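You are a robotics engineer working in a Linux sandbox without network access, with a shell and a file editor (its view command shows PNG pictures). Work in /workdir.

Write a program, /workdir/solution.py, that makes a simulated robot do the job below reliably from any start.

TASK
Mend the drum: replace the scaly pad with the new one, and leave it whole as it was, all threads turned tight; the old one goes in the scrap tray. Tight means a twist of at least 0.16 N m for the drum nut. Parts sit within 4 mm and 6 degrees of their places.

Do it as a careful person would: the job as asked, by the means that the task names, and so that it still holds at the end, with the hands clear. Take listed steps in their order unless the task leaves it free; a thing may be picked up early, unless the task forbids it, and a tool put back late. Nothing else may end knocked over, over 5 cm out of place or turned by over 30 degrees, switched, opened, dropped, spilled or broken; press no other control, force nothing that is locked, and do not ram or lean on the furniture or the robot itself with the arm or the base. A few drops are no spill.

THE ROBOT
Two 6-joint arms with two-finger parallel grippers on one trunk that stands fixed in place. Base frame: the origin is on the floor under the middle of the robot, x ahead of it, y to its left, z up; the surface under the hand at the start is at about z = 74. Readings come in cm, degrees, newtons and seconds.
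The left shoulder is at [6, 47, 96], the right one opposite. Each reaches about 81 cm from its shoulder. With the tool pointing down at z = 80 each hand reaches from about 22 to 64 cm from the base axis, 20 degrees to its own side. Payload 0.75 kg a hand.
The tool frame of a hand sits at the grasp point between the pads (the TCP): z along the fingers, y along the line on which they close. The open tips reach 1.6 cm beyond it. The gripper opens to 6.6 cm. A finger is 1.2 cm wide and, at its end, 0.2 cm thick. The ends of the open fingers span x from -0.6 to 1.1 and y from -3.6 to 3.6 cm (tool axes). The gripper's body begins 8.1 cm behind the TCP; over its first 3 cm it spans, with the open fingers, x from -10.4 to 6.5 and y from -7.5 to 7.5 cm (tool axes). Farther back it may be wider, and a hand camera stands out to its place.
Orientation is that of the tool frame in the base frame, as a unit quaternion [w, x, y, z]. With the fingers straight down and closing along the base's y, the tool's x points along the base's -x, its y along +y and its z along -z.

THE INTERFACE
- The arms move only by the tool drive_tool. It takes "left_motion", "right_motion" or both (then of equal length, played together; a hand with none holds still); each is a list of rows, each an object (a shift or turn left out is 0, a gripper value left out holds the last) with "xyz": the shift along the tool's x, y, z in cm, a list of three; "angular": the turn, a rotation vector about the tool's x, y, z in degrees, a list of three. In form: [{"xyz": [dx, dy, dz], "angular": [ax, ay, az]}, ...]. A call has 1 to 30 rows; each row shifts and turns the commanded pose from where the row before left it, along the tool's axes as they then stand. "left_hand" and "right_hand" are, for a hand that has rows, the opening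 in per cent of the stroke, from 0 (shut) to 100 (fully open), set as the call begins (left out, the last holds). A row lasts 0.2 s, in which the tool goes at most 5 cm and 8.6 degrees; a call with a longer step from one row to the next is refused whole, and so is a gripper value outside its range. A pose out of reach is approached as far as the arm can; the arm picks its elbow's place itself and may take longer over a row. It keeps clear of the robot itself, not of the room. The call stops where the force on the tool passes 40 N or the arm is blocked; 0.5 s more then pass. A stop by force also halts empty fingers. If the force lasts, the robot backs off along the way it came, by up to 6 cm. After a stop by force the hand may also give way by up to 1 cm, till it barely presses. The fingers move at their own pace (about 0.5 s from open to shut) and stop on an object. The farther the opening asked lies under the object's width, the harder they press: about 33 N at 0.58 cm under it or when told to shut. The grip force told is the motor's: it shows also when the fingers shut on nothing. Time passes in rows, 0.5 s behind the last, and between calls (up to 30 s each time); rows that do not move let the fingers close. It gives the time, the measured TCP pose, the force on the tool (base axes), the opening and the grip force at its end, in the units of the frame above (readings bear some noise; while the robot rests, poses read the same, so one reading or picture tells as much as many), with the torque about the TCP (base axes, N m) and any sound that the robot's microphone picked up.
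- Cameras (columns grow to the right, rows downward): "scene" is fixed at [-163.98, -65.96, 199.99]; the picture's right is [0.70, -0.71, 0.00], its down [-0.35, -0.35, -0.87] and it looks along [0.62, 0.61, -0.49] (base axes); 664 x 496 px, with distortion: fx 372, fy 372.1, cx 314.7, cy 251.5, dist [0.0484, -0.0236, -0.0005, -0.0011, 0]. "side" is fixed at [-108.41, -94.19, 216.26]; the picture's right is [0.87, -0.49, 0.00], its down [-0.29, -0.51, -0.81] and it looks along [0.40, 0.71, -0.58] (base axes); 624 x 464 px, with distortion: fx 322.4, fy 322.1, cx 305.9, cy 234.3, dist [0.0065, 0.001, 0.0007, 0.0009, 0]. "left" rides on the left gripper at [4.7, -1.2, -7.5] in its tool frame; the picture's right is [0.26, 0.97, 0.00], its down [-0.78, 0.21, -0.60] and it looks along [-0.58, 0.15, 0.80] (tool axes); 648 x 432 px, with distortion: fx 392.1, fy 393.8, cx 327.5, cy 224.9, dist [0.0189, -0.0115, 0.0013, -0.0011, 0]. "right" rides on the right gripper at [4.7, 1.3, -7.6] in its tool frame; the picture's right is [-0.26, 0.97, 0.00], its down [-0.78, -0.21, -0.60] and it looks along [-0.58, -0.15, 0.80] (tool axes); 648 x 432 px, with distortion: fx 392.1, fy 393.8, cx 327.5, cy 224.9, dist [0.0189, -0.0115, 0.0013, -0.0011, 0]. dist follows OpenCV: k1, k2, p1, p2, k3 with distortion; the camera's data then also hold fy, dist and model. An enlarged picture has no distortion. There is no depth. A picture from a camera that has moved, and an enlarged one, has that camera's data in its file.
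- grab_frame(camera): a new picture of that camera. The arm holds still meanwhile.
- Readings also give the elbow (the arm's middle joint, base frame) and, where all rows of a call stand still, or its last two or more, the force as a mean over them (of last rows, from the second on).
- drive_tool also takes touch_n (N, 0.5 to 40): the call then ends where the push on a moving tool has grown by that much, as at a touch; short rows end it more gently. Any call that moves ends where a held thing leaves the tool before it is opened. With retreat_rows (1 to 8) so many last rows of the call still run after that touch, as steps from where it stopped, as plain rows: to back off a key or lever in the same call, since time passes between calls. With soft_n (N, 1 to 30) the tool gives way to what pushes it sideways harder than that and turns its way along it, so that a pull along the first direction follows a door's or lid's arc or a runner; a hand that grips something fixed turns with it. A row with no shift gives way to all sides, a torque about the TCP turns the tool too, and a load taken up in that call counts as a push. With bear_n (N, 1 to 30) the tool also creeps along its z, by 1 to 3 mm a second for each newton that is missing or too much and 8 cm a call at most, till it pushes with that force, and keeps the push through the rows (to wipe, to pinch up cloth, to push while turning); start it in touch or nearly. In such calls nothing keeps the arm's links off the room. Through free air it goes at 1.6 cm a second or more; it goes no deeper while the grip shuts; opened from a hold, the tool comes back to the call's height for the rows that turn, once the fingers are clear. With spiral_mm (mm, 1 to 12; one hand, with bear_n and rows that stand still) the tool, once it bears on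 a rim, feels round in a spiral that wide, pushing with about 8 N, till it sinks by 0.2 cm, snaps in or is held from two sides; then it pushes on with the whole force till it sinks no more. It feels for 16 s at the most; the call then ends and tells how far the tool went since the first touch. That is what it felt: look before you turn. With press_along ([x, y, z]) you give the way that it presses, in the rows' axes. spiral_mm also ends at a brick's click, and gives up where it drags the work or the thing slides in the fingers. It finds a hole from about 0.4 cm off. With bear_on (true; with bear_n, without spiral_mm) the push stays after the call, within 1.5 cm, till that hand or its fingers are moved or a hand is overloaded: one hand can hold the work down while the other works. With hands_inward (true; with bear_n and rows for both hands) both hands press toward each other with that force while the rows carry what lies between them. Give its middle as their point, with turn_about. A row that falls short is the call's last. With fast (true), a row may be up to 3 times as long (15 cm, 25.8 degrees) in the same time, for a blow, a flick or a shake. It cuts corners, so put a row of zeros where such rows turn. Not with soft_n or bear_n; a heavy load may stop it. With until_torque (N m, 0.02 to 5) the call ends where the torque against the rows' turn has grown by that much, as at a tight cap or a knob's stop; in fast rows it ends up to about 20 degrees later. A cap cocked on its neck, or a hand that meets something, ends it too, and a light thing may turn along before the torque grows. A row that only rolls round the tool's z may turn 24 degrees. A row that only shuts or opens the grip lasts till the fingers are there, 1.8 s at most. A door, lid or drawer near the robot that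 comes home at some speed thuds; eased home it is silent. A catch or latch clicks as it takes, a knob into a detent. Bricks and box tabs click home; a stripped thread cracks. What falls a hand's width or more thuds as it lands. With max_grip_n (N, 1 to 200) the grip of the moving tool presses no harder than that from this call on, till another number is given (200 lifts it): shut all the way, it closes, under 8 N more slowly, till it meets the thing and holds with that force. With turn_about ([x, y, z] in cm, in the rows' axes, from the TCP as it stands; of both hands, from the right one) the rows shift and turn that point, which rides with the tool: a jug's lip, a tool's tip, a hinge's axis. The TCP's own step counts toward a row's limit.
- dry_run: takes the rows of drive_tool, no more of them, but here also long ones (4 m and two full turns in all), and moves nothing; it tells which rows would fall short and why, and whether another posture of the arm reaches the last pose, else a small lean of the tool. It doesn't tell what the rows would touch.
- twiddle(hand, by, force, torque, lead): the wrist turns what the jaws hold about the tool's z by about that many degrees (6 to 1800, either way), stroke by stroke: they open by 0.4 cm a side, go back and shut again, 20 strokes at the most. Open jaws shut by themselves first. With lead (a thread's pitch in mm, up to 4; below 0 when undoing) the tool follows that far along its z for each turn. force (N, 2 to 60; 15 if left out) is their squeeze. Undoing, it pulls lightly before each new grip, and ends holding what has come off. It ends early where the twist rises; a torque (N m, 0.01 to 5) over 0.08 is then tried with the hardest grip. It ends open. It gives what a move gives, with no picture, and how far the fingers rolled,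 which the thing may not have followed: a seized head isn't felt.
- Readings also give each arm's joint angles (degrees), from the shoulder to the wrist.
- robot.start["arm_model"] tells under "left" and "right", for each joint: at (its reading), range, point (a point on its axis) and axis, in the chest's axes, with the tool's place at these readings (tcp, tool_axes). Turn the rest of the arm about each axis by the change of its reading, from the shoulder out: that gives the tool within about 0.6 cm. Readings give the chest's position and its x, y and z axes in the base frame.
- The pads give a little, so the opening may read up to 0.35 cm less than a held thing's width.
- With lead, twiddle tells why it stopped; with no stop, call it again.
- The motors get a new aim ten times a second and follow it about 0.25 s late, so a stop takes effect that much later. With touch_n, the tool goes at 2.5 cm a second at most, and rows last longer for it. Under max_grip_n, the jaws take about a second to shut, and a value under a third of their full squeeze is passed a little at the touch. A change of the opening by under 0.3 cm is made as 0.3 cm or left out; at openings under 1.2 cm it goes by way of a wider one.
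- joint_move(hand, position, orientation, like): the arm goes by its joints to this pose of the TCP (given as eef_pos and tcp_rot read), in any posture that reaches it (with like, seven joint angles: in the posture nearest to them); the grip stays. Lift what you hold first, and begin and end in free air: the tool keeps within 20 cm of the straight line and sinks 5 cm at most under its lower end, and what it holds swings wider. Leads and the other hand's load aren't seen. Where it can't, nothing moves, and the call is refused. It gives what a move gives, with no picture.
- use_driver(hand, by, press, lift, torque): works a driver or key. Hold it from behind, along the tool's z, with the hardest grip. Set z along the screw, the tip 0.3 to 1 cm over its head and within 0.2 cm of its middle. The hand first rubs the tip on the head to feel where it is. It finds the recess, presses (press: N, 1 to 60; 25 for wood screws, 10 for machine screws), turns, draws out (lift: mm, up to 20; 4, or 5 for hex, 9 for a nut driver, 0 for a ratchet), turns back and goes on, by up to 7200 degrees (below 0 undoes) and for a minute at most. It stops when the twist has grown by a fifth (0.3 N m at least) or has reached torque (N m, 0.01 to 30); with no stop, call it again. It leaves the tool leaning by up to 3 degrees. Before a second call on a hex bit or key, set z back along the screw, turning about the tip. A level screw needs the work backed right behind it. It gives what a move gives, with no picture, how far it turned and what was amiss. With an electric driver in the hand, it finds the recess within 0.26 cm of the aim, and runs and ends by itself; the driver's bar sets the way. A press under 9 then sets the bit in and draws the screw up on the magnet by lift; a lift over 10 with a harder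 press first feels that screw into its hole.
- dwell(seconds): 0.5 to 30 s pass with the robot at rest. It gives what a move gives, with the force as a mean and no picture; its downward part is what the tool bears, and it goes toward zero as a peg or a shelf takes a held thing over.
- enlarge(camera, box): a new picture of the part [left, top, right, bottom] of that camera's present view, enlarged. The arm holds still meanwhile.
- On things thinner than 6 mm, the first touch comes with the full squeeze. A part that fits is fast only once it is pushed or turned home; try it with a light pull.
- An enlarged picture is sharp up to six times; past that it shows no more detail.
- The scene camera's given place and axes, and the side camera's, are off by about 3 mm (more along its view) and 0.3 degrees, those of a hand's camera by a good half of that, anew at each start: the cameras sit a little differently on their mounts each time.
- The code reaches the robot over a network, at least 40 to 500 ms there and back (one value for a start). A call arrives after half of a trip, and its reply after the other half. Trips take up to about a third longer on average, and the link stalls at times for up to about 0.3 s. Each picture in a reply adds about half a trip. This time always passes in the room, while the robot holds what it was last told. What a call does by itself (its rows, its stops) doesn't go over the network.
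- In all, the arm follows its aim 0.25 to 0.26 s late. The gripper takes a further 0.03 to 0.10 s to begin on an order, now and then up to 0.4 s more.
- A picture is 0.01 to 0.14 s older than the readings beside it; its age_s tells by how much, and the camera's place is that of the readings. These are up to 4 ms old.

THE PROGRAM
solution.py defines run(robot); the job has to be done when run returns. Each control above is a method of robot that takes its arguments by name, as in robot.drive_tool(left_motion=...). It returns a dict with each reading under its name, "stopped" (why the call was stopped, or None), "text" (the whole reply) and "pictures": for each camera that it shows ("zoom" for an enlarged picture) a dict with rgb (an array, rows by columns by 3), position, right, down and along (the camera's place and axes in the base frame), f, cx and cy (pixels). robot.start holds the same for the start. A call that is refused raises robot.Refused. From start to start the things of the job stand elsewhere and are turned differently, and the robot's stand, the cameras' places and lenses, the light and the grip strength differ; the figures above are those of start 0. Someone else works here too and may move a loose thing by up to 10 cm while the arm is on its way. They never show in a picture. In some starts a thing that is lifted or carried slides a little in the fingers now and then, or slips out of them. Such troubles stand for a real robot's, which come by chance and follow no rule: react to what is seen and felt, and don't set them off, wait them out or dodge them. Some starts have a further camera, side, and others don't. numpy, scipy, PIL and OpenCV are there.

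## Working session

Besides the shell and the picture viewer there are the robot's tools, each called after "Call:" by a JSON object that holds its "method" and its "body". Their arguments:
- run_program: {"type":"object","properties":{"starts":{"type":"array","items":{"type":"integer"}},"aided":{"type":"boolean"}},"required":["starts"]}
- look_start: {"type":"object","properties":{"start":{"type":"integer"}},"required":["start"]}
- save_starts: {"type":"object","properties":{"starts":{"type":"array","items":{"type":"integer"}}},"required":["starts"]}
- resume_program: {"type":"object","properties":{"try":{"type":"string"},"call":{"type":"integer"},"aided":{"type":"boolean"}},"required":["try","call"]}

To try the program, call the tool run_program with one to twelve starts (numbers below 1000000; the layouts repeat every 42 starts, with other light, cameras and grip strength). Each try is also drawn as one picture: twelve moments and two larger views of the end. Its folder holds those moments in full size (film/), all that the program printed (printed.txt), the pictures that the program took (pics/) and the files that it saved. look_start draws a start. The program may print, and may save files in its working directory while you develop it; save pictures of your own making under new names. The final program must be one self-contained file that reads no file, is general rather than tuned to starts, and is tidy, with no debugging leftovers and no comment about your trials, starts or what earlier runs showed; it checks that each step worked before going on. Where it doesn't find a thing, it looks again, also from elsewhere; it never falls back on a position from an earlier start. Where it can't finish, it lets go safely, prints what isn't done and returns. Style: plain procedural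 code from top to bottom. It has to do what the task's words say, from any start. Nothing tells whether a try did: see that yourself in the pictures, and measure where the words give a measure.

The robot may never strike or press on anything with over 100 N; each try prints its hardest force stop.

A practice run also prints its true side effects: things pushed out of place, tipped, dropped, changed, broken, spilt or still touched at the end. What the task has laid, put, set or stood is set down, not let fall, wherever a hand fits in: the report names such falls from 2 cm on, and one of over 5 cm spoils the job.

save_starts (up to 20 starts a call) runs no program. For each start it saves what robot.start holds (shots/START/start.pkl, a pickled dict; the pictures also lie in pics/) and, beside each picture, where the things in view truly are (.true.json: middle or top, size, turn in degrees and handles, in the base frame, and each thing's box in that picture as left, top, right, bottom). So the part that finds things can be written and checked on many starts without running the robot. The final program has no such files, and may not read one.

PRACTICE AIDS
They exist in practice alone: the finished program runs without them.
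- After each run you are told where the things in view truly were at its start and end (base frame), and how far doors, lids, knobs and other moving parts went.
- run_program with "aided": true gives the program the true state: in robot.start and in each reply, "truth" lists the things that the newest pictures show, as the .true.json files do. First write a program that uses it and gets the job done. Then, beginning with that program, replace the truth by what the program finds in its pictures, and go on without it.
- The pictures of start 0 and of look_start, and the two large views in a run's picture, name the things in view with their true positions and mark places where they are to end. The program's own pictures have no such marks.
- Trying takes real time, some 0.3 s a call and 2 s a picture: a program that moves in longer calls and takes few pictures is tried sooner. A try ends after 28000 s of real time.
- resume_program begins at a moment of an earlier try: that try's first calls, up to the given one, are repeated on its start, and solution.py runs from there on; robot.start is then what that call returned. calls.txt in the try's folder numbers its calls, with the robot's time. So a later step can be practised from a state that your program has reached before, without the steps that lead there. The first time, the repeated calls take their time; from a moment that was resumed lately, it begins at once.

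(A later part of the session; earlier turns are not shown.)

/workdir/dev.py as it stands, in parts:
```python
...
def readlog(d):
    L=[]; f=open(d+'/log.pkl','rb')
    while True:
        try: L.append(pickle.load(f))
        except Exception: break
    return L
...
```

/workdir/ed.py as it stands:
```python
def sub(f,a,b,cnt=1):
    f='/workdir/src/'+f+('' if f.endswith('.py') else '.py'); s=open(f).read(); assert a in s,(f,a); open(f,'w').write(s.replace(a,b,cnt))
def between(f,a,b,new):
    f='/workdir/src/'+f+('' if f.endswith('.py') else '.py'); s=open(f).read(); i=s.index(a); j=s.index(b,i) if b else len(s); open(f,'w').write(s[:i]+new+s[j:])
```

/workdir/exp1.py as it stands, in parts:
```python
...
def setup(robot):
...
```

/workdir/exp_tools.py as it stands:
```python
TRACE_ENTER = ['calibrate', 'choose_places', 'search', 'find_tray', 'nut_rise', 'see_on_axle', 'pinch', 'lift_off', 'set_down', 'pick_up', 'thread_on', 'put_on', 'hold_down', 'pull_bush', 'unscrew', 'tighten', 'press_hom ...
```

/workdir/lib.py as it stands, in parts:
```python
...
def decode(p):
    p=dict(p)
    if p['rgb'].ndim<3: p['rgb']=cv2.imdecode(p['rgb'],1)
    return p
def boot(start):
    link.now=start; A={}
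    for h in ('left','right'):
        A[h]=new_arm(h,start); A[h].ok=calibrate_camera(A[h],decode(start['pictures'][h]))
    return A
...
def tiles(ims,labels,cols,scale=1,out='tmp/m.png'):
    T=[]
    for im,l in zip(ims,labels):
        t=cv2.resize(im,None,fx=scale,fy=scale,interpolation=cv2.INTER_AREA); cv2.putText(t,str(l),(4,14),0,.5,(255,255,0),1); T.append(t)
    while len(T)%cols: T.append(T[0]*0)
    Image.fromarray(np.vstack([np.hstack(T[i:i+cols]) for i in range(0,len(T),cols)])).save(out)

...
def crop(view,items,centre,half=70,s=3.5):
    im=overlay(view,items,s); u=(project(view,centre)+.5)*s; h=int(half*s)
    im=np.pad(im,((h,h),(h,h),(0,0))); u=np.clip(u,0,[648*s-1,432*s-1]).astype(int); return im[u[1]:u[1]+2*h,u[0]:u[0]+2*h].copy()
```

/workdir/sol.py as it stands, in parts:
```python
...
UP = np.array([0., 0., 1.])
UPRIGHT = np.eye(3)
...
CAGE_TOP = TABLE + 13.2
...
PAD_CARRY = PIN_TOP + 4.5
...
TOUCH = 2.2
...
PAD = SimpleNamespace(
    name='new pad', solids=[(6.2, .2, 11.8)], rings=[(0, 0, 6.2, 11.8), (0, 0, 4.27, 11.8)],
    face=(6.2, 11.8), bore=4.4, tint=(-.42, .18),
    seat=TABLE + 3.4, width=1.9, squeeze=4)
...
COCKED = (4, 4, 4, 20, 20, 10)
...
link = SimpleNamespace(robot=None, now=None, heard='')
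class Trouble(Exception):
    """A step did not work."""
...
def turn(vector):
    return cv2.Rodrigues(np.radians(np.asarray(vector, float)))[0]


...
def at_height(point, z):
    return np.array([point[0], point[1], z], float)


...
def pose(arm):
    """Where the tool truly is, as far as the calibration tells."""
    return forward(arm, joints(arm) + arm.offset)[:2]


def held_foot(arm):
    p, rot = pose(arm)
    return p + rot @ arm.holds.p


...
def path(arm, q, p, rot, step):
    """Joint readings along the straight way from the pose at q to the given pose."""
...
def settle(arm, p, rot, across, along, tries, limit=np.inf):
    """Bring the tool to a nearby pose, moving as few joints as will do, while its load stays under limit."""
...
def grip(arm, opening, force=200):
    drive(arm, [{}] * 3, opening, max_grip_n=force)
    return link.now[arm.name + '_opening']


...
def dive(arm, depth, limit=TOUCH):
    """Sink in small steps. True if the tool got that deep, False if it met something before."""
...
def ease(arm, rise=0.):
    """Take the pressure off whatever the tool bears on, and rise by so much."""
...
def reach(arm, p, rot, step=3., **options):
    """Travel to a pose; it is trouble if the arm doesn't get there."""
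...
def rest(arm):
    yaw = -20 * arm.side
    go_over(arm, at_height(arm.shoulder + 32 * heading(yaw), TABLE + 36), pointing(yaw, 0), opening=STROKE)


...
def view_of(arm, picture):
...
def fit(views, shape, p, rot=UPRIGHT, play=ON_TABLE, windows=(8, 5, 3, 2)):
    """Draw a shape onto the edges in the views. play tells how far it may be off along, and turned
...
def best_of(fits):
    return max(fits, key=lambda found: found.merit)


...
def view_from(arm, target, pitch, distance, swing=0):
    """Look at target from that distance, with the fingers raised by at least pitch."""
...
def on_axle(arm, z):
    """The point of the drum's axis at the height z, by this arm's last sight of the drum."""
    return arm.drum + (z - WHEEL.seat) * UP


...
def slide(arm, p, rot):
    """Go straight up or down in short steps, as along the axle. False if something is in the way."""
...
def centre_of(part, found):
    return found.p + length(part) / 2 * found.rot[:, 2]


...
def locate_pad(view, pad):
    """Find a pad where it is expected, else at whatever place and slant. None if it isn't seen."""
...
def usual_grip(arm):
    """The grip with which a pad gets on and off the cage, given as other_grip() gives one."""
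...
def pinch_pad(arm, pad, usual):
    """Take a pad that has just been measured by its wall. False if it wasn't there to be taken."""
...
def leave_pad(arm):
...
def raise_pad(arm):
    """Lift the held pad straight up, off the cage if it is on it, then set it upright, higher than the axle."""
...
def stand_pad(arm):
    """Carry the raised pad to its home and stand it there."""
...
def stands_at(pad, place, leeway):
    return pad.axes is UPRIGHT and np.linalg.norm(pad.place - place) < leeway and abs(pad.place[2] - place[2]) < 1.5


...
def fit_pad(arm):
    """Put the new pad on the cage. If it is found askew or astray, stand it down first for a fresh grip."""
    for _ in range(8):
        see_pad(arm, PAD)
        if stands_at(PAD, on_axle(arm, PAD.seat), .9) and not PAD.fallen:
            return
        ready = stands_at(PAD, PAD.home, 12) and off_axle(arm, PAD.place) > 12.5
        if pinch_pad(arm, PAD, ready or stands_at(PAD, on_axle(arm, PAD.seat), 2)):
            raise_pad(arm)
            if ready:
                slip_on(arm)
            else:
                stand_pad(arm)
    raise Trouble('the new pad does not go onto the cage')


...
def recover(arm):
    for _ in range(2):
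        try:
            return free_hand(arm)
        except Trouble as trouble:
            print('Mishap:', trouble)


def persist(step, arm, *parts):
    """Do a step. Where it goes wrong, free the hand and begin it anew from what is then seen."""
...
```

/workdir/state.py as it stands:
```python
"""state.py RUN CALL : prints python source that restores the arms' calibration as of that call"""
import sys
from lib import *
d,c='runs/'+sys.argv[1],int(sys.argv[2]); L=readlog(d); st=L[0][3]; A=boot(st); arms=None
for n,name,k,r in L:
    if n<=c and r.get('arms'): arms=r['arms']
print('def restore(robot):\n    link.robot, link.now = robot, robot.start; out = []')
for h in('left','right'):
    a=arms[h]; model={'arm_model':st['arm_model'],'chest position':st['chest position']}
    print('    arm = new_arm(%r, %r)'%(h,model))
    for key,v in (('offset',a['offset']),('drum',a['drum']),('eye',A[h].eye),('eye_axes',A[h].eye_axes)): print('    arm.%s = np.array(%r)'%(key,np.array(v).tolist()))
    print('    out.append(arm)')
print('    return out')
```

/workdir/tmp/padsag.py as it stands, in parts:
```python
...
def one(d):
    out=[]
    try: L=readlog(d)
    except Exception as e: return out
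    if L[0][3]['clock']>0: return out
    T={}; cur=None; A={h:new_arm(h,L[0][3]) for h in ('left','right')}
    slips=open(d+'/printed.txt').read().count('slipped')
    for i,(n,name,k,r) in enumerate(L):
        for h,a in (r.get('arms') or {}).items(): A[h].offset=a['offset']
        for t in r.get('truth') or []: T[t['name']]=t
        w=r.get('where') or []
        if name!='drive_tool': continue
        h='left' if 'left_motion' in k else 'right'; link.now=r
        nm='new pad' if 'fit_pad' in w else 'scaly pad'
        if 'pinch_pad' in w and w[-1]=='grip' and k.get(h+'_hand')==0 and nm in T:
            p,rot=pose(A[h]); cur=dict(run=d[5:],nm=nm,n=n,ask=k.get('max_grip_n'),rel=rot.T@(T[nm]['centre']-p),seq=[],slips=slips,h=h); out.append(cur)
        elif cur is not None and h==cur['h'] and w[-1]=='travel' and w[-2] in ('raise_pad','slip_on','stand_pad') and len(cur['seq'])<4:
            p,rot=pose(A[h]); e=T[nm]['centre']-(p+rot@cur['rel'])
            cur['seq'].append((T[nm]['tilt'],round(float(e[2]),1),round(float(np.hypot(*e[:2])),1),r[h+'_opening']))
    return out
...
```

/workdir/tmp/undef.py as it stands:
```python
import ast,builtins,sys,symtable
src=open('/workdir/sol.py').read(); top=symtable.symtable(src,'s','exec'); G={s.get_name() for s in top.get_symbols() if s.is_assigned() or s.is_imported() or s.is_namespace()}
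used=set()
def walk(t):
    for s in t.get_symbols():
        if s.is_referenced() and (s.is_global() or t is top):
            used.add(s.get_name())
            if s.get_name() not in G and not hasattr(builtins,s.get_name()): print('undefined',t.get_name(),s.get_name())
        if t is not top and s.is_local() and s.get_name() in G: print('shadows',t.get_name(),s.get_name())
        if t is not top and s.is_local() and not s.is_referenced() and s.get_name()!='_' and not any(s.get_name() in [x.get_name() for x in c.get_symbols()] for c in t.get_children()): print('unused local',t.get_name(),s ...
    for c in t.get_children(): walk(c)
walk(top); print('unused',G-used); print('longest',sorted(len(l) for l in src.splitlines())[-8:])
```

```bash
cd /workdir; sed -i "s/w=r.get('where') or \[\]/w=['','']+(r.get('where') or [])/" tmp/padsag.py; python3 tmp/padsag.py 04 05 060 061 062 063 066 071 074 2>&1 | tail -40
```

```text
new pad 109 [-1.8  -0.36 -0.2  -0.2  -0.1   0.02  0.2 ]
071_start175 335 0 [(2, -0.7, 0.2, 1.33), (1, -0.7, 0.3, 1.15), (4, -1.8, 0.2, 0.99), (1, -1.5, 0.1, 0.99)]
074_start187 325 0 [(12, -1.1, 1.1, 1.65), (12, -1.2, 1.0, 1.43), (13, -1.3, 1.1, 1.4), (12, -1.2, 1.0, 1.3)]
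071_start176 422 3 [(1, -0.7, 0.3, 1.32), (1, -0.7, 0.4, 1.06), (2, -0.8, 0.3, 1.02), (1, -0.7, 0.2, 0.99)]
074_start191 372 1 [(1, -0.0, 0.0, 1.33), (1, -0.1, 0.2, 1.15), (2, -0.8, 0.1, 1.15), (1, -0.8, 0.2, 1.15)]
058_start8 543 6 [(2, -0.3, 0.2, 1.32), (2, -0.4, 0.2, 1.15), (2, -0.5, 0.1, 1.13), (2, -0.4, 0.1, 1.12)]
066_start157 329 2 [(1, -0.0, 0.1, 1.32), (1, -0.1, 0.2, 1.19), (2, -0.4, 0.2, 1.17), (1, -0.3, 0.2, 1.17)]
054_start73 314 0 [(0, -0.1, 0.2, 1.35), (0, -0.1, 0.2, 1.22), (2, -0.3, 0.3, 1.22), (1, -0.2, 0.3, 1.22)]
055_start72 334 0 [(7, -0.9, 0.8, 1.69), (6, -0.8, 0.8, 1.38), (2, -0.3, 0.4, 1.22), (3, -0.4, 0.4, 1.17)]
059_start93 348 1 [(1, 0.1, 0.1, 1.36), (2, -0.2, 0.3, 1.15), (2, -0.3, 0.1, 1.08), (2, -0.3, 0.2, 1.08)]
066_start150 457 4 [(3, -0.1, 0.1, 1.41), (1, -0.3, 0.2, 1.25), (1, -0.3, 0.3, 1.12), (2, -0.4, 0.1, 1.12)]
054_start67 308 0 [(0, -0.1, 0.0, 1.55), (1, -0.1, 0.2, 1.38), (2, -0.2, 0.5, 1.26), (2, -0.3, 0.5, 1.22)]
054_start71 319 0 [(1, 0.1, 0.2, 1.51), (1, 0.0, 0.2, 1.27), (0, -0.2, 0.4, 1.22), (1, -0.1, 0.4, 1.21)]
055_start76 325 0 [(1, -0.1, 0.2, 1.41), (1, -0.1, 0.2, 1.29), (2, -0.2, 0.6, 1.18), (1, -0.0, 0.4, 1.11)]
055_start78 317 0 [(1, -0.0, 0.0, 1.57), (1, -0.1, 0.2, 1.32), (1, -0.2, 0.2, 1.27), (1, -0.2, 0.1, 1.21)]
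055_start81 374 2 [(1, 0.1, 0.1, 1.56), (1, -0.0, 0.2, 1.34), (1, -0.2, 0.2, 1.25), (1, -0.2, 0.3, 1.25)]
055_start85 316 0 [(1, 0.1, 0.1, 1.43), (1, -0.1, 0.3, 1.24), (2, -0.2, 0.4, 1.09), (2, -0.2, 0.4, 1.07)]
scaly pad 170 [-26.2  -12.58  -0.5   -0.4   -0.2    0.01   0.3 ]
044_start38 279 1 [(3, -0.2, 0.6, 1.32), (4, -0.2, 0.8, 1.26), (91, -26.2, 24.8, 3.65), (90, -26.4, 23.2, 0.0)]
044_start38 390 1 [(90, -21.7, 5.1, 1.15), (90, -21.2, 5.6, 1.15), (90, -24.9, 7.4, 1.15), (90, -23.9, 6.9, 1.13)]
044_start33 314 2 [(2, -0.2, 0.2, 1.32), (3, -0.1, 0.3, 1.22), (21, -23.8, 6.1, 3.59), (21, -23.8, 6.0, 0.0)]
044_start36 312 2 [(0, -0.0, 0.1, 1.43), (1, -0.0, 0.3, 1.25), (73, -23.4, 4.5, 3.65), (73, -23.3, 4.4, 0.0)]
044_start37 280 1 [(3, -0.2, 0.4, 1.26), (3, -0.4, 0.5, 1.2), (58, -23.1, 0.7, 3.59), (58, -23.0, 0.7, 0.0)]
044_start39 283 2 [(1, -0.1, 0.4, 1.22), (1, -0.1, 0.3, 1.2), (27, -23.1, 3.6, 3.59), (27, -23.0, 3.6, 0.0)]
044_start10 265 1 [(5, -0.2, 0.7, 1.43), (6, -0.2, 0.7, 1.27), (45, -22.7, 11.2, 3.66), (28, -23.0, 8.6, 0.0)]
044_start35 259 1 [(4, -0.3, 0.5, 1.29), (5, -0.3, 0.4, 1.16), (63, -22.6, 4.3, 3.67), (68, -22.9, 4.9, 0.0)]
044_start26 298 1 [(11, -0.4, 2.0, 1.4), (12, -0.3, 2.6, 1.26), (56, -22.3, 4.0, 3.67), (90, -24.5, 3.5, 0.0)]
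046_start26 271 1 [(10, -0.5, 1.6, 1.57), (10, -0.6, 1.8, 1.46), (10, -0.7, 2.0, 1.2), (10, -0.6, 2.0, 1.2)]
042_start145 300 2 [(7, -0.4, 0.9, 1.44), (7, -0.4, 0.7, 1.23), (6, -0.6, 0.6, 1.12), (0, -6.1, 1.9, 3.33)]
045_start10 272 1 [(6, -0.5, 1.0, 1.21), (6, -0.5, 1.0, 1.21), (6, -0.6, 0.8, 1.18), (45, -22.9, 11.0, 3.56)]
046_start33 282 0 [(2, -0.2, 0.1, 1.24), (2, -0.2, 0.1, 1.19), (5, -0.6, 0.4, 1.16), (4, -0.7, 0.4, 1.16)]
049_start61 320 2 [(8, -0.5, 1.2, 1.27), (8, -0.5, 1.2, 1.26), (8, -0.6, 1.3, 1.19), (8, -0.6, 1.0, 1.18)]
041_start36 394 3 [(0, -0.2, 0.2, 1.43), (2, -0.5, 0.5, 1.18), (2, -0.5, 0.5, 1.16), (0, -5.6, 0.9, 3.35)]
045_start26 261 1 [(7, -0.4, 1.6, 1.29), (7, -0.5, 1.6, 1.23), (7, -0.5, 1.7, 1.2), (91, -26.2, 21.3, 3.61)]
```

```bash
cd /workdir; cat > tmp/e75.py <<'E'
from ed import *
between('i_pads', 'def slip_on(arm):', 'def stands_at(', '''def see_hanging(arm):
    """Measure from the side, with the other hand's camera, how the pad hangs over the cage.
    Gives how far its lowest edge is under its proper height, and the cosine of its tilt."""
    PAD.place, PAD.axes = on_axle(arm.mate, held_foot(arm)[2]), UPRIGHT
    try:
        for swing in (0, 15, -15):
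            found = locate_pad(view_from(arm.mate, PAD.place + 6 * UP, 25, 36, swing), PAD)
            if found:
                axis = found.rot[:, 2]
                return PAD.place[2] + 6 - (found.p[2] + 6 * axis[2]) + PAD.face[0] * np.hypot(*axis[:2]), abs(axis[2])
    finally:
        rest(arm.mate)
    raise Trouble('the new pad is not seen over the cage')


def slip_on(arm):
    """Carry the raised pad to the cage and let it down to its seat. The firm grip that keeps it from swinging
    also squashes its bore, so that grip is relaxed once the cage's rim steadies the pad."""
    offset, rot = arm.holds.level
    reach(arm, on_axle(arm, PAD_CARRY) + offset, rot, 2.)
    reach(arm, on_axle(arm, CAGE_TOP + 4.5) + offset, rot, 1.5)
    sag, uprightness = see_hanging(arm)
    if sag > 1.1 or uprightness < .996:
        arm.holds.level = offset + sag * UP, rot
        raise Trouble('the new pad has slid in the fingers')
    reach(arm, on_axle(arm, CAGE_TOP + 1.7) + offset, rot, 1.)
    settle(arm, on_axle(arm, CAGE_TOP + .7) + offset, rot, .1, .3, 8, TOUCH)
    dive(arm, 2.)
    ease(arm)
    grip(arm, 1.6, 3)
    if slide(arm, on_axle(arm, PAD.seat + .4) + offset, rot):
        dive(arm, 1.5, 1.5 * TOUCH)
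    if held_foot(arm)[2] > PAD.seat + 2:
        grip(arm, 0, PAD.squeeze)
        raise Trouble('the new pad catches on the cage')
    PAD.fallen = False
    leave_pad(arm)


''')
E
python3 - <<'E'
exec(open('tmp/e75.py').read())
E
sed -i "s/'slip_on', /'slip_on', 'see_hanging', /" exp_tools.py exp.py; head -c 600 exp.py; cat mk.sh
cat > tmp/body.py <<'E'
def experiment(robot):
    left, right, worker = setup(robot)
    PAD.place = PAD.home = np.array([36.98, 24.67, 75.18])
    (offset, rot), upright, level = usual_grip(left)
    left.holds = SimpleNamespace(part=PAD, p=-rot.T @ offset, rot=rot.T, least=.5, upright=upright, level=level)
    try: slip_on(left)
    except Trouble as t:
        print(t); recover(left)
    persist(fit_pad, left)
E
python3 mkexp.py 074_start187 328 tmp/body.py | tail -1
```

```text
TRACE_ENTER = ['calibrate', 'choose_places', 'search', 'find_tray', 'nut_rise', 'see_on_axle', 'pinch', 'lift_off', 'set_down', 'pick_up', 'thread_on', 'put_on', 'hold_down', 'pull_bush', 'unscrew', 'tighten', 'press_home', 'pinch_pad', 'scrap_pad', 'fit_pad', 'hover', 'turn_tight', 'let_go', 'slide', 'park', 'put_back', 'free_hand', 'hunt', 'examine', 'rescue', 'see_pad', 'raise_pad', 'stand_pad', 'slip_on']
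#!/bin/bash
cd /workdir; cat src/[a-y]_*.py > sol.py; cat sol.py ${1:-exp.py} dev_tail.py > solution.py; python3 -m pyflakes sol.py 2>/dev/null; python3 -c "import ast;ast.parse(open('solution.py').read())"
CompletedProcess(args=['./mk.sh', 'exp1.py'], returncode=0, stdout='', stderr='')
```

Call:
{"method": "resume_program", "body": {"try": "074_start187", "call": 328, "aided": true}}

```text
start 187: the program crashed; ended at 1082 s after 362 calls; force stops 0; side effects: none; picture: runs/076_start187/film.png
truly, at the start (base frame, cm): new pad middle [36.6, 24.3, 81.2], turned 63.0 degrees; end wheel middle [41.5, 4.0, 90.0], turned -90.0 degrees; thrust collar middle [41.5, 4.0, 91.9], turned -90.0 degrees; drum nut middle [41.5, 4.0, 93.1], turned -90.0 degrees; axle bush middle [41.5, 4.0, 95.0], turned -90.0 degrees; scaly pad middle [41.5, 4.0, 83.4], turned -90.0 degrees; scrap top [41.0, -22.5, 75.6], turned -90.0 degrees; drum cage middle [41.5, 4.0, 85.5], turned -90.0 degrees; drum kit board middle [37.0, 4.0, 75.5], turned -90.0 degrees; scrap tray middle [41.0, -22.5, 76.9], turned -90.0 degrees
truly, at the end (base frame, cm): new pad middle [35.5, 24.9, 81.2], turned 58.0 degrees; end wheel middle [49.1, 54.2, 75.4], turned -28.0 degrees; drum nut middle [34.9, 62.4, 74.7], turned 104.0 degrees; scaly pad middle [41.6, -23.1, 81.6], turned -89.0 degrees; drum cage middle [41.5, 4.0, 85.5], turned -89.0 degrees; scrap tray middle [41.0, -22.5, 76.9], turned -90.0 degrees; drum kit board middle [37.0, 4.0, 75.5], turned -90.0 degrees
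the new pad is not seen over the cage
Mishap: the new pad has slid in the fingers
Mishap: the new pad has slid in the fingers
Mishap: the new pad slipped out of the fingers
Mishap: the new pad has slid in the fingers
Mishap: the new pad is not seen over the cage
Mishap: the new pad has slid in the fingers
Mishap: the new pad is not seen over the cage
Mishap: the new pad has slid in the fingers
Mishap: the new pad has slid in the fingers
calls 362 clock 1081.9 cpu 58
Traceback (most recent call last):
  File "solution.py", line 2035, in run
    try: (globals().get('experiment') or _run)(log)
         ~~~~~~~~~~~~~~~~~~~~~~~~~~~~~~~~~~~~~^^^^^
  File "solution.py", line 1966, in experiment
    persist(fit_pad, left)
    ~~~~~~~^^^^^^^^^^^^^^^
  File "solution.py", line 1869, in persist
    return step(arm, *parts)
  File "solution.py", line 2012, in g
    try: r = f(*a, **k)
             ~^^^^^^^^^
  File "solution.py", line 1785, in fit_pad
    slip_on(arm)
    ~~~~~~~^^^^^
  File "solution.py", line 2012, in g
    try: r = f(*a, **k)
             ~^^^^^^^^^
  File "solution.py", line 1742, in slip_on
    raise Trouble('the new pad has slid in the fingers')
<run_path>.Trouble: the new pad has slid in the fingers
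```

```bash
cd /workdir; grep -E "locate_pad|see_hanging|grip \[|stand_pad|dive|!!" runs/076_start187/notes.txt | cut -c1-170 | head -70; cat > tmp/hang.py <<'E'
import sys; sys.path.insert(0,'.')
from lib import *
run=sys.argv[1]; ims=[];lab=[]
for n,name,k,r in readlog('runs/'+run):
    if name=='grab_frame' and 'see_hanging' in r['where']:
        ims.append(np.uint8(255*(decode(r['pictures'][k['camera']])['rgb']/255.)**.7)); lab.append(n)
tiles(ims[:6],lab[:6],3,.8)
E
python3 tmp/hang.py 076_start187
```

```text
   2  485.5  > see_hanging [left]
   4  488.2   locate_pad [_,new pad] -> None (0) new pad [42.4, 5.2, 96.5] t13
   6  493.5   locate_pad [_,new pad] -> None (0) new pad [42.3, 5.2, 96.5] t13
   8  499.2   locate_pad [_,new pad] -> None (0) new pad [42.3, 5.2, 96.6] t13
   9  505.7  x see_hanging Trouble('the new pad is not seen over the cage')
  14  511.7  > stand_pad [left]
  23  526.0   dive [left,2.50] -> False (5) [40.53 29.07 87.96] load 2.5
  26  529.7   grip [left,3.30] -> 3.30 (1) 0.10
  28  533.0  stand_pad  -> None (14) 
  29  534.3  grip [left,4.30] -> 4.30 (1) 0.00
  32  537.3   locate_pad [_,new pad] -> <[36.96 25.15 75.16] t[-0.2  0.2] seen 1.00 sup 0.99> (0) new pad [36.5, 24.9, 81.2] t0
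  40  548.8   grip [left,0,9] -> 1.80 (1) 5.00
  44  559.6   > see_hanging [left]
  46  562.3    locate_pad [_,new pad] -> <[41.83  5.16 91.79] t[9.3 6.4] seen 1.00 sup 0.67> (0) new pad [41.4, 4.4, 97.7] t0
  47  569.0   see_hanging  -> [1.32,0.98] (3) 
  52  575.3  > stand_pad [left]
  67  595.8   dive [left,2.50] -> True (12) [39.77 28.6  87.81] load 0.3
  68  597.3   grip [left,3.30] -> 3.33 (1) 0.00
  70  600.6  stand_pad  -> None (18) 
  71  602.1  grip [left,4.33] -> 4.33 (1) 0.10
  74  605.0   locate_pad [_,new pad] -> <[35.72 25.2  75.16] t[-0.1  0.1] seen 1.00 sup 0.99> (0) new pad [35.3, 24.9, 81.2] t0
  86  621.6   grip [left,0,9] -> 1.80 (1) 5.20
  90  632.0   > see_hanging [left]
  92  634.7    locate_pad [_,new pad] -> <[41.85  5.12 91.64] t[8.7 5.7] seen 1.00 sup 0.65> (0) new pad [41.4, 4.4, 97.6] t0
  93  640.3   see_hanging  -> [1.27,0.98] (3) 
  98  646.5  > stand_pad [left]
 100  649.4    !! ['stopped in row 11 (left hand): the held thing left the tool; the commanded pose is now the measured one']
 100  652.5  x stand_pad Trouble('the new pad slipped out of the fingers')
 103  656.3   locate_pad [_,new pad] -> <[36.71 24.43 75.17] t[-0.1  0.2] seen 1.00 sup 0.99> (0) new pad [36.3, 24.1, 81.2] t0
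 110  667.3   grip [left,0,9] -> 1.55 (1) 5.40
 114  677.4   > see_hanging [left]
 116  680.2    locate_pad [_,new pad] -> <[41.93  5.06 91.78] t[8.6 7.1] seen 1.00 sup 0.66> (0) new pad [41.4, 4.2, 97.8] t1
 117  686.6   see_hanging  -> [1.27,0.98] (3) 
 123  694.5  > stand_pad [left]
 136  713.0   dive [left,2.50] -> False (10) [40.11 28.94 88.51] load 2.6
 139  716.6   grip [left,3.30] -> 3.30 (1) 0.10
 141  719.6  stand_pad  -> None (18) 
 142  721.0  grip [left,4.30] -> 4.30 (1) 0.10
 145  724.0   locate_pad [_,new pad] -> <[36.39 25.18 75.16] t[-0.1  0.2] seen 1.00 sup 0.99> (0) new pad [36.0, 24.9, 81.2] t0
 152  734.6   grip [left,0,9] -> 1.62 (1) 8.50
 156  744.7   > see_hanging [left]
 158  747.4    locate_pad [_,new pad] -> None (0) new pad [41.6, 4.3, 97.7] t0
 160  752.7    locate_pad [_,new pad] -> None (0) new pad [41.6, 4.4, 97.7] t0
 162  758.1    locate_pad [_,new pad] -> None (0) new pad [41.6, 4.4, 97.8] t0
 163  763.8   x see_hanging Trouble('the new pad is not seen over the cage')
 169  771.3  > stand_pad [left]
 180  787.9   dive [left,2.50] -> False (8) [40.12 28.88 87.56] load 2.4
 183  791.5   grip [left,3.30] -> 3.30 (1) 0.10
 185  795.0  stand_pad  -> None (16) 
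 186  796.5  grip [left,4.30] -> 4.30 (1) 0.00
 189  799.4   locate_pad [_,new pad] -> <[36.5  25.07 75.17] t[-0.1  0.2] seen 1.00 sup 0.99> (0) new pad [36.1, 24.8, 81.2] t0
 196  810.4   grip [left,0,9] -> 1.62 (1) 6.80
 200  821.0   > see_hanging [left]
 202  823.8    locate_pad [_,new pad] -> <[42.62  5.19 91.62] t[6.4 7.5] seen 1.00 sup 0.62> (0) new pad [41.6, 4.1, 97.9] t1
 203  830.4   see_hanging  -> [1.36,0.99] (3) 
 209  837.8  > stand_pad [left]
 224  858.3   dive [left,2.50] -> True (12) [39.84 28.68 87.8 ] load 0.1
 225  859.8   grip [left,3.30] -> 3.30 (1) 0.00
 227  863.1  stand_pad  -> None (18) 
 228  864.6  grip [left,4.30] -> 4.30 (1) 0.00
 231  867.6   locate_pad [_,new pad] -> <[35.77 25.02 75.16] t[-0.1  0.2] seen 1.00 sup 0.99> (0) new pad [35.3, 24.7, 81.2] t0
 238  878.0   grip [left,0,9] -> 1.60 (1) 5.80
 242  888.3   > see_hanging [left]
 244  891.0    locate_pad [_,new pad] -> None (0) new pad [41.5, 4.0, 97.7] t1
 246  895.9    locate_pad [_,new pad] -> None (0) new pad [41.5, 4.0, 97.7] t1
 248  901.0    locate_pad [_,new pad] -> None (0) new pad [41.5, 4.1, 97.8] t1
 249  907.8   x see_hanging Trouble('the new pad is not seen over the cage')
 255  915.4  > stand_pad [left]
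 267  932.8   dive [left,2.50] -> False (8) [40.2  28.67 87.46] load 2.4
 271  937.5   grip [left,3.30] -> 3.30 (1) 0.10
```

View /workdir/tmp/m.png

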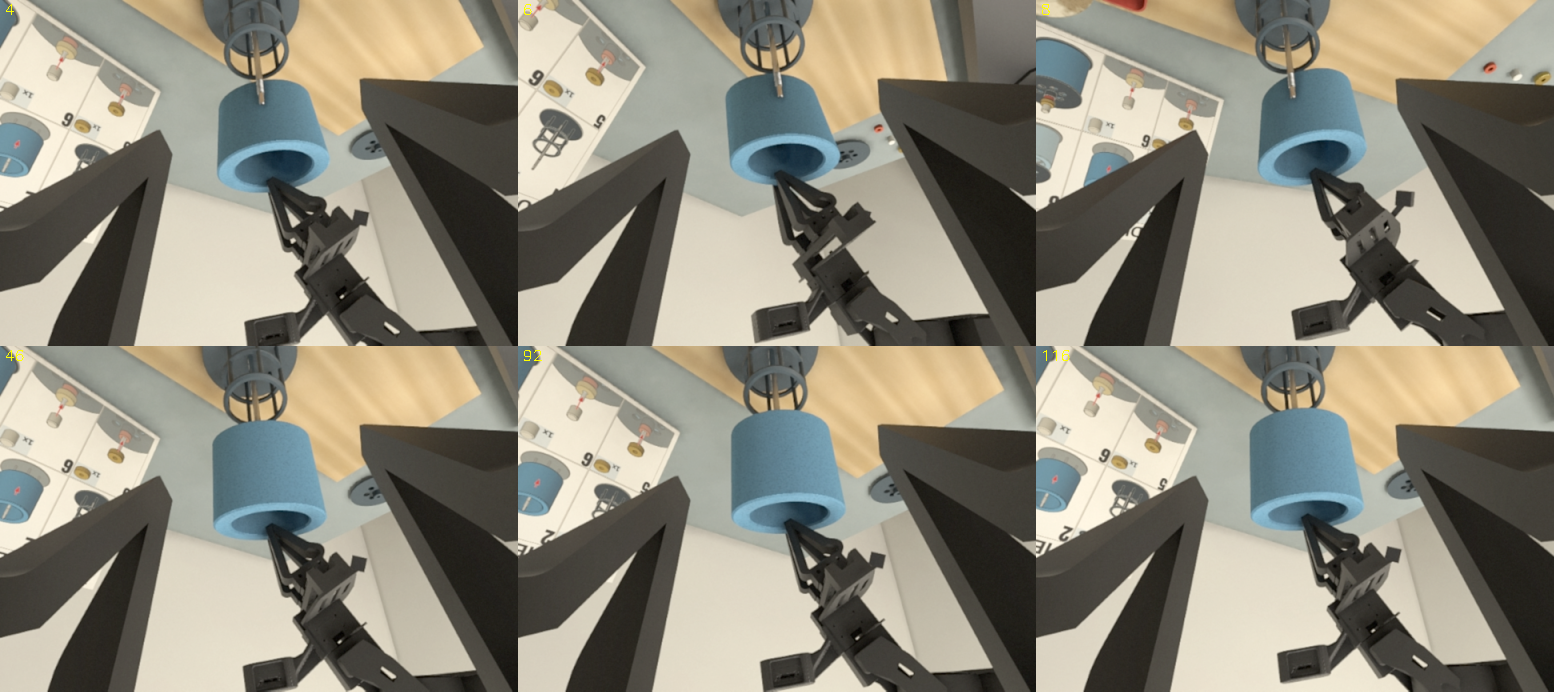

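```bash
cd /workdir; cat > tmp/hang2.py <<'E'
import sys; sys.path.insert(0,'.')
from lib import *
run=sys.argv[1]; d='runs/'+run
st=readlog('runs/'+sys.argv[2])[0][3] if len(sys.argv)>2 else None
L=readlog(d); st=st or L[0][3]; A=boot(st); last=L[0][3]; ims=[]; lab=[]
for n,name,k,r in L:
    if 'left_eef_pos' in r: last=r
    if name=='grab_frame' and 'see_hanging' in r['where']:
        for h,a in r['arms'].items(): A[h].offset=a['offset']; A[h].drum=a['drum']
        link.now=last; v=view_of(A['right'],decode(r['pictures']['right'])); T={t['name']:t for t in r['truth']}['new pad']
        p,rot=pose(A['left']); y=at_height(rot[:,1],0); y/=np.linalg.norm(y); H=r['arms']['left']['holds']; foot=on_axle(A['right'],(p+rot@H['p'])[2])
        out=[];F=[]
        for s in np.arange(.55,1.01,.05):
            S=np.eye(3)-(1-s)*np.outer(y,y); toward=np.sign(y@(p-foot))*y
            fs=[]
            for tilt in (0,7,14):
                R=turn(tilt*np.cross(toward,UP)); g=foot+5.15*toward+11*UP
                fs.append(fit([v],PAD,g+R@(S@(foot-g)),R@S,COCKED,(12,9,6,4,3,2,2)))
            f=best_of(fs); F.append(f); ax=f.rot[:,2]
            out.append('%.2f:%.2f/%.0f/%.1f'%(s,f.support,np.degrees(np.arcsin(np.hypot(*ax[:2]))),f.p[2]+6*ax[2]-T['centre'][2]))
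        print(n,last['left_opening'],T['tilt'],'%.1f'%(T['centre'][2]-6-foot[2]),' '.join(out))
        f=best_of(F); ims.append(crop(v,[(PAD,f)],f.p+6*UP,100,2.5)); lab.append(n)
tiles(ims[:6],lab[:6],3)
E
python3 tmp/hang2.py 076_start187 074_start187
```

```text
4 1.3 13 -1.2 0.55:0.62/12/0.1 0.60:0.79/13/0.4 0.65:0.85/13/0.3 0.70:0.71/8/0.2 0.75:0.64/6/-0.1 0.80:0.63/4/0.2 0.85:0.63/4/0.4 0.90:0.64/5/0.7 0.95:0.59/4/0.2 1.00:0.39/5/-0.3
6 1.3 13 -1.2 0.55:0.61/13/0.5 0.60:0.77/13/0.7 0.65:0.86/13/0.5 0.70:0.64/12/0.4 0.75:0.67/4/0.6 0.80:0.67/2/0.7 0.85:0.64/3/0.9 0.90:0.60/4/0.8 0.95:0.46/2/0.8 1.00:0.45/2/1.4
8 1.3 13 -1.1 0.55:0.57/12/0.2 0.60:0.77/12/0.4 0.65:0.87/12/0.2 0.70:0.71/11/0.1 0.75:0.67/5/0.1 0.80:0.65/1/0.3 0.85:0.68/2/0.4 0.90:0.68/3/0.3 0.95:0.65/5/0.3 1.00:0.36/6/0.2
46 1.15 0 -0.0 0.55:0.57/0/-0.0 0.60:0.79/1/0.1 0.65:0.82/0/-0.1 0.70:0.64/2/-0.2 0.75:0.65/4/-0.2 0.80:0.49/1/-0.3 0.85:0.44/1/-0.4 0.90:0.45/5/-1.1 0.95:0.41/2/-1.0 1.00:0.43/2/-1.1
92 1.25 0 -0.1 0.55:0.57/3/0.3 0.60:0.61/1/0.2 0.65:0.82/0/0.1 0.70:0.79/1/-0.1 0.75:0.58/2/-0.3 0.80:0.65/5/-0.1 0.85:0.50/0/-0.2 0.90:0.50/1/-0.2 0.95:0.42/3/-0.4 1.00:0.41/2/-1.1
116 1.1 1 0.1 0.55:0.65/3/0.2 0.60:0.69/0/-0.0 0.65:0.83/1/-0.0 0.70:0.72/2/-0.2 0.75:0.58/3/-0.2 0.80:0.55/1/-0.2 0.85:0.51/0/-0.3 0.90:0.50/2/-0.3 0.95:0.41/2/-0.7 1.00:0.42/2/-1.1
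158 1.1 0 0.1 0.55:0.68/4/0.2 0.60:0.70/1/0.1 0.65:0.85/0/-0.0 0.70:0.71/1/-0.2 0.75:0.65/4/-0.2 0.80:0.51/2/-0.2 0.85:0.47/0/-0.3 0.90:0.47/2/-0.2 0.95:0.43/3/-1.0 1.00:0.41/3/-1.1
160 1.1 0 0.1 0.55:0.59/0/0.2 0.60:0.72/1/0.4 0.65:0.82/0/0.2 0.70:0.64/1/0.1 0.75:0.59/4/0.1 0.80:0.49/2/0.7 0.85:0.43/4/-1.1 0.90:0.40/4/0.5 0.95:0.34/14/-1.8 1.00:0.35/20/-0.7
162 1.1 0 0.1 0.55:0.66/6/0.0 0.60:0.71/1/-0.0 0.65:0.86/0/-0.1 0.70:0.68/1/-0.3 0.75:0.59/3/-0.4 0.80:0.53/1/-0.4 0.85:0.43/3/0.1 0.90:0.48/5/0.4 0.95:0.40/18/-0.2 1.00:0.32/16/-0.5
202 1.15 1 0.1 0.55:0.61/5/0.2 0.60:0.65/1/0.0 0.65:0.81/0/0.0 0.70:0.82/1/-0.1 0.75:0.64/3/-0.3 0.80:0.56/3/-0.2 0.85:0.50/1/-0.3 0.90:0.49/2/-0.4 0.95:0.46/1/-0.5 1.00:0.43/3/-1.0
244 1.0 1 0.2 0.55:0.67/0/0.1 0.60:0.84/0/-0.0 0.65:0.71/2/-0.2 0.70:0.66/4/-0.3 0.75:0.56/3/-0.2 0.80:0.50/3/-0.1 0.85:0.45/4/-0.9 0.90:0.47/3/-1.1 0.95:0.42/3/-1.0 1.00:0.43/3/-1.2
246 1.0 1 0.1 0.55:0.67/1/0.4 0.60:0.83/1/0.2 0.65:0.68/1/0.1 0.70:0.54/3/-0.1 0.75:0.51/2/0.0 0.80:0.47/1/0.8 0.85:0.46/5/-0.5 0.90:0.39/13/-1.7 0.95:0.35/15/-1.6 1.00:0.38/9/-1.0
248 1.0 1 0.2 0.55:0.63/0/-0.0 0.60:0.83/0/-0.1 0.65:0.72/1/-0.2 0.70:0.61/3/-0.5 0.75:0.51/2/-0.3 0.80:0.49/1/-0.4 0.85:0.42/5/0.1 0.90:0.42/4/0.1 0.95:0.35/11/-1.8 1.00:0.36/13/-1.9
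290 1.12 1 -0.6 0.55:0.66/6/0.2 0.60:0.65/1/0.1 0.65:0.87/1/-0.0 0.70:0.79/1/-0.2 0.75:0.58/2/-0.4 0.80:0.66/5/-0.2 0.85:0.67/7/-0.0 0.90:0.53/1/-0.4 0.95:0.46/2/-0.4 1.00:0.40/3/-0.6
334 1.1 0 0.2 0.55:0.66/4/0.2 0.60:0.65/0/-0.0 0.65:0.87/0/-0.1 0.70:0.75/1/-0.3 0.75:0.66/4/-0.3 0.80:0.53/2/-0.3 0.85:0.48/0/-0.4 0.90:0.45/2/-0.4 0.95:0.40/1/-0.8 1.00:0.40/2/-1.2
```

View /workdir/tmp/m.png

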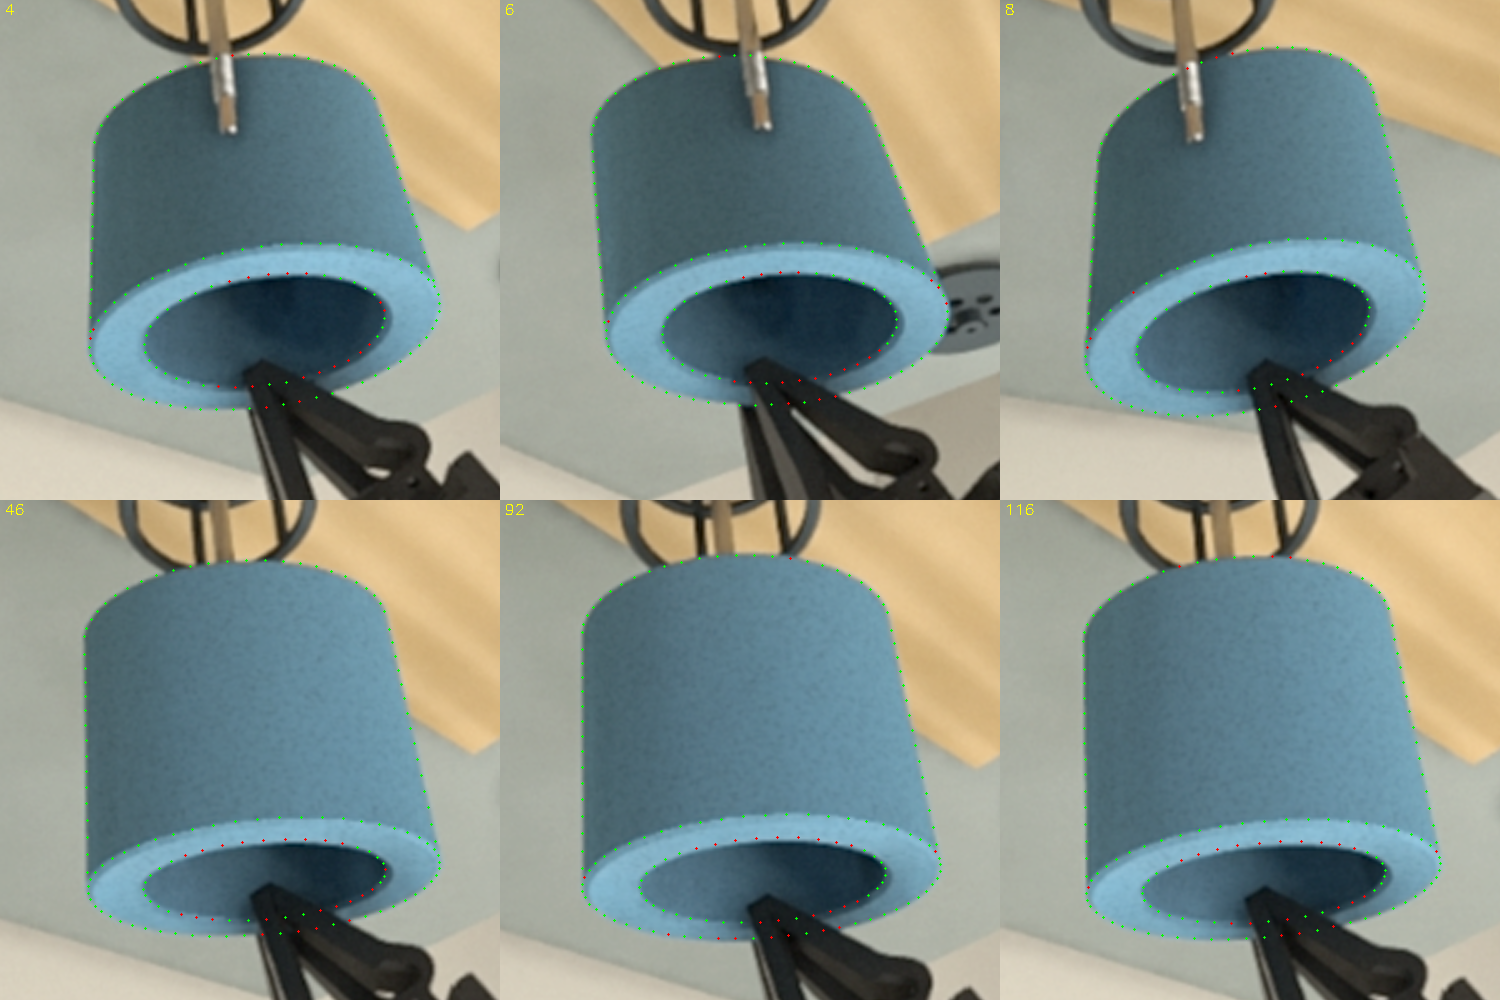

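```bash
cd /workdir; cat > tmp/e76.py <<'E'
from ed import *
between('i_pads', 'def see_hanging(arm):', '    dive(arm, 2.)\n    ease(arm)\n    grip(arm, 1.6, 3)', '''def see_hanging(arm):
    """Measure from the side, with the other hand's camera, the pad that hangs over the cage, squashed to an oval.
    Gives how far it has sunk in the fingers, and how far it is tilted."""
    foot, toward = on_axle(arm.mate, held_foot(arm)[2]), arm.side * arm.holds.level[1][:, 1]
    pivot = foot + 5.15 * toward + 11 * UP
    guesses = [turn(tilt * np.cross(toward, UP)) @ (UPRIGHT - squash * np.outer(toward, toward))
               for tilt in (0, 7, 14, 21) for squash in np.arange(0, .55, .04)]
    fits = []
    for swing in (0, 15, -15):
        view = view_from(arm.mate, foot + 6 * UP, 25, 36, swing)
        fits += [fit([view], PAD, pivot + rot @ (foot - pivot), rot, COCKED, (12, 9, 6, 4, 3, 2, 2)) for rot in guesses]
        found = best_of(fits)
        if found.support > .75:
            break
    return foot[2] + 6 - centre_of(PAD, found)[2], np.degrees(np.arccos(min(found.rot[2, 2], 1)))


def slip_on(arm):
    """Carry the raised pad to the cage and let it down to its seat. The firm grip that keeps it from swinging
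    also squashes its bore, so that grip is relaxed once the cage's rim steadies the pad."""
    offset, rot = arm.holds.level
    reach(arm, on_axle(arm, PAD_CARRY) + offset, rot, 2.)
    reach(arm, on_axle(arm, CAGE_TOP + 4.5) + offset, rot, 1.5)
    sunk, tilt = see_hanging(arm)
    offset = offset + np.clip(sunk + tilt / 10 - .3, 0, 2.5) * UP
    arm.holds.level = offset, rot
    if sunk > 1.1 or tilt > 5.5:
        raise Trouble('the new pad has slid in the fingers')
    reach(arm, on_axle(arm, CAGE_TOP + 1.7) + offset, rot, 1.)
    settle(arm, on_axle(arm, CAGE_TOP + .7) + offset, rot, .1, .3, 8, TOUCH)
''')
sub('i_pads', '''        if pinch_pad(arm, PAD, ready or stands_at(PAD, on_axle(arm, PAD.seat), 2)):
            raise_pad(arm)
            if ready:
                slip_on(arm)
            else:
                stand_pad(arm)
''', '''        if not pinch_pad(arm, PAD, ready or stands_at(PAD, on_axle(arm, PAD.seat), 2)):
            continue
        raise_pad(arm)
        if not ready:
            stand_pad(arm)
            continue
        try:
            slip_on(arm)
        finally:
            rest(arm.mate)
''')
E
python3 - <<'E'
exec(open('tmp/e76.py').read())
E
sed -i "s/'slip_on'\]/'slip_on', 'see_hanging']/" exp.py; grep -c see_hanging exp.py exp_tools.py
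python3 mkexp.py 074_start187 328 tmp/body.py | tail -1
```

```text
exp.py:1
exp_tools.py:1
CompletedProcess(args=['./mk.sh', 'exp1.py'], returncode=0, stdout='', stderr='')
```

Call:
{"method": "resume_program", "body": {"try": "074_start187", "call": 328, "aided": true}}

```text
start 187: the program ran to its end; ended at 607 s after 90 calls; force stops 0; side effects: none; picture: runs/077_start187/film.png
truly, at the start (base frame, cm): new pad middle [36.6, 24.3, 81.2], turned 63.0 degrees; end wheel middle [41.5, 4.0, 90.0], turned -90.0 degrees; thrust collar middle [41.5, 4.0, 91.9], turned -90.0 degrees; drum nut middle [41.5, 4.0, 93.1], turned -90.0 degrees; axle bush middle [41.5, 4.0, 95.0], turned -90.0 degrees; scaly pad middle [41.5, 4.0, 83.4], turned -90.0 degrees; scrap top [41.0, -22.5, 75.6], turned -90.0 degrees; drum cage middle [41.5, 4.0, 85.5], turned -90.0 degrees; drum kit board middle [37.0, 4.0, 75.5], turned -90.0 degrees; scrap tray middle [41.0, -22.5, 76.9], turned -90.0 degrees
truly, at the end (base frame, cm): new pad middle [41.4, 3.9, 83.4], turned 63.0 degrees; end wheel middle [49.1, 54.2, 75.4], turned -28.0 degrees; drum nut middle [34.9, 62.4, 74.7], turned 104.0 degrees; scaly pad middle [41.6, -23.1, 81.6], turned -89.0 degrees; scrap tray middle [41.0, -22.5, 76.9], turned -90.0 degrees; drum cage middle [41.5, 4.0, 85.5], turned -90.0 degrees; drum kit board middle [37.0, 4.0, 75.5], turned -90.0 degrees
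the new pad has slid in the fingers
calls 90 clock 606.8 cpu 3
```

```bash
cd /workdir; ./mk.sh; python3 tmp/undef.py | grep undefined; awk 'length>130' sol.py; cp -r src old/src_077
```

```text
(no output)
```

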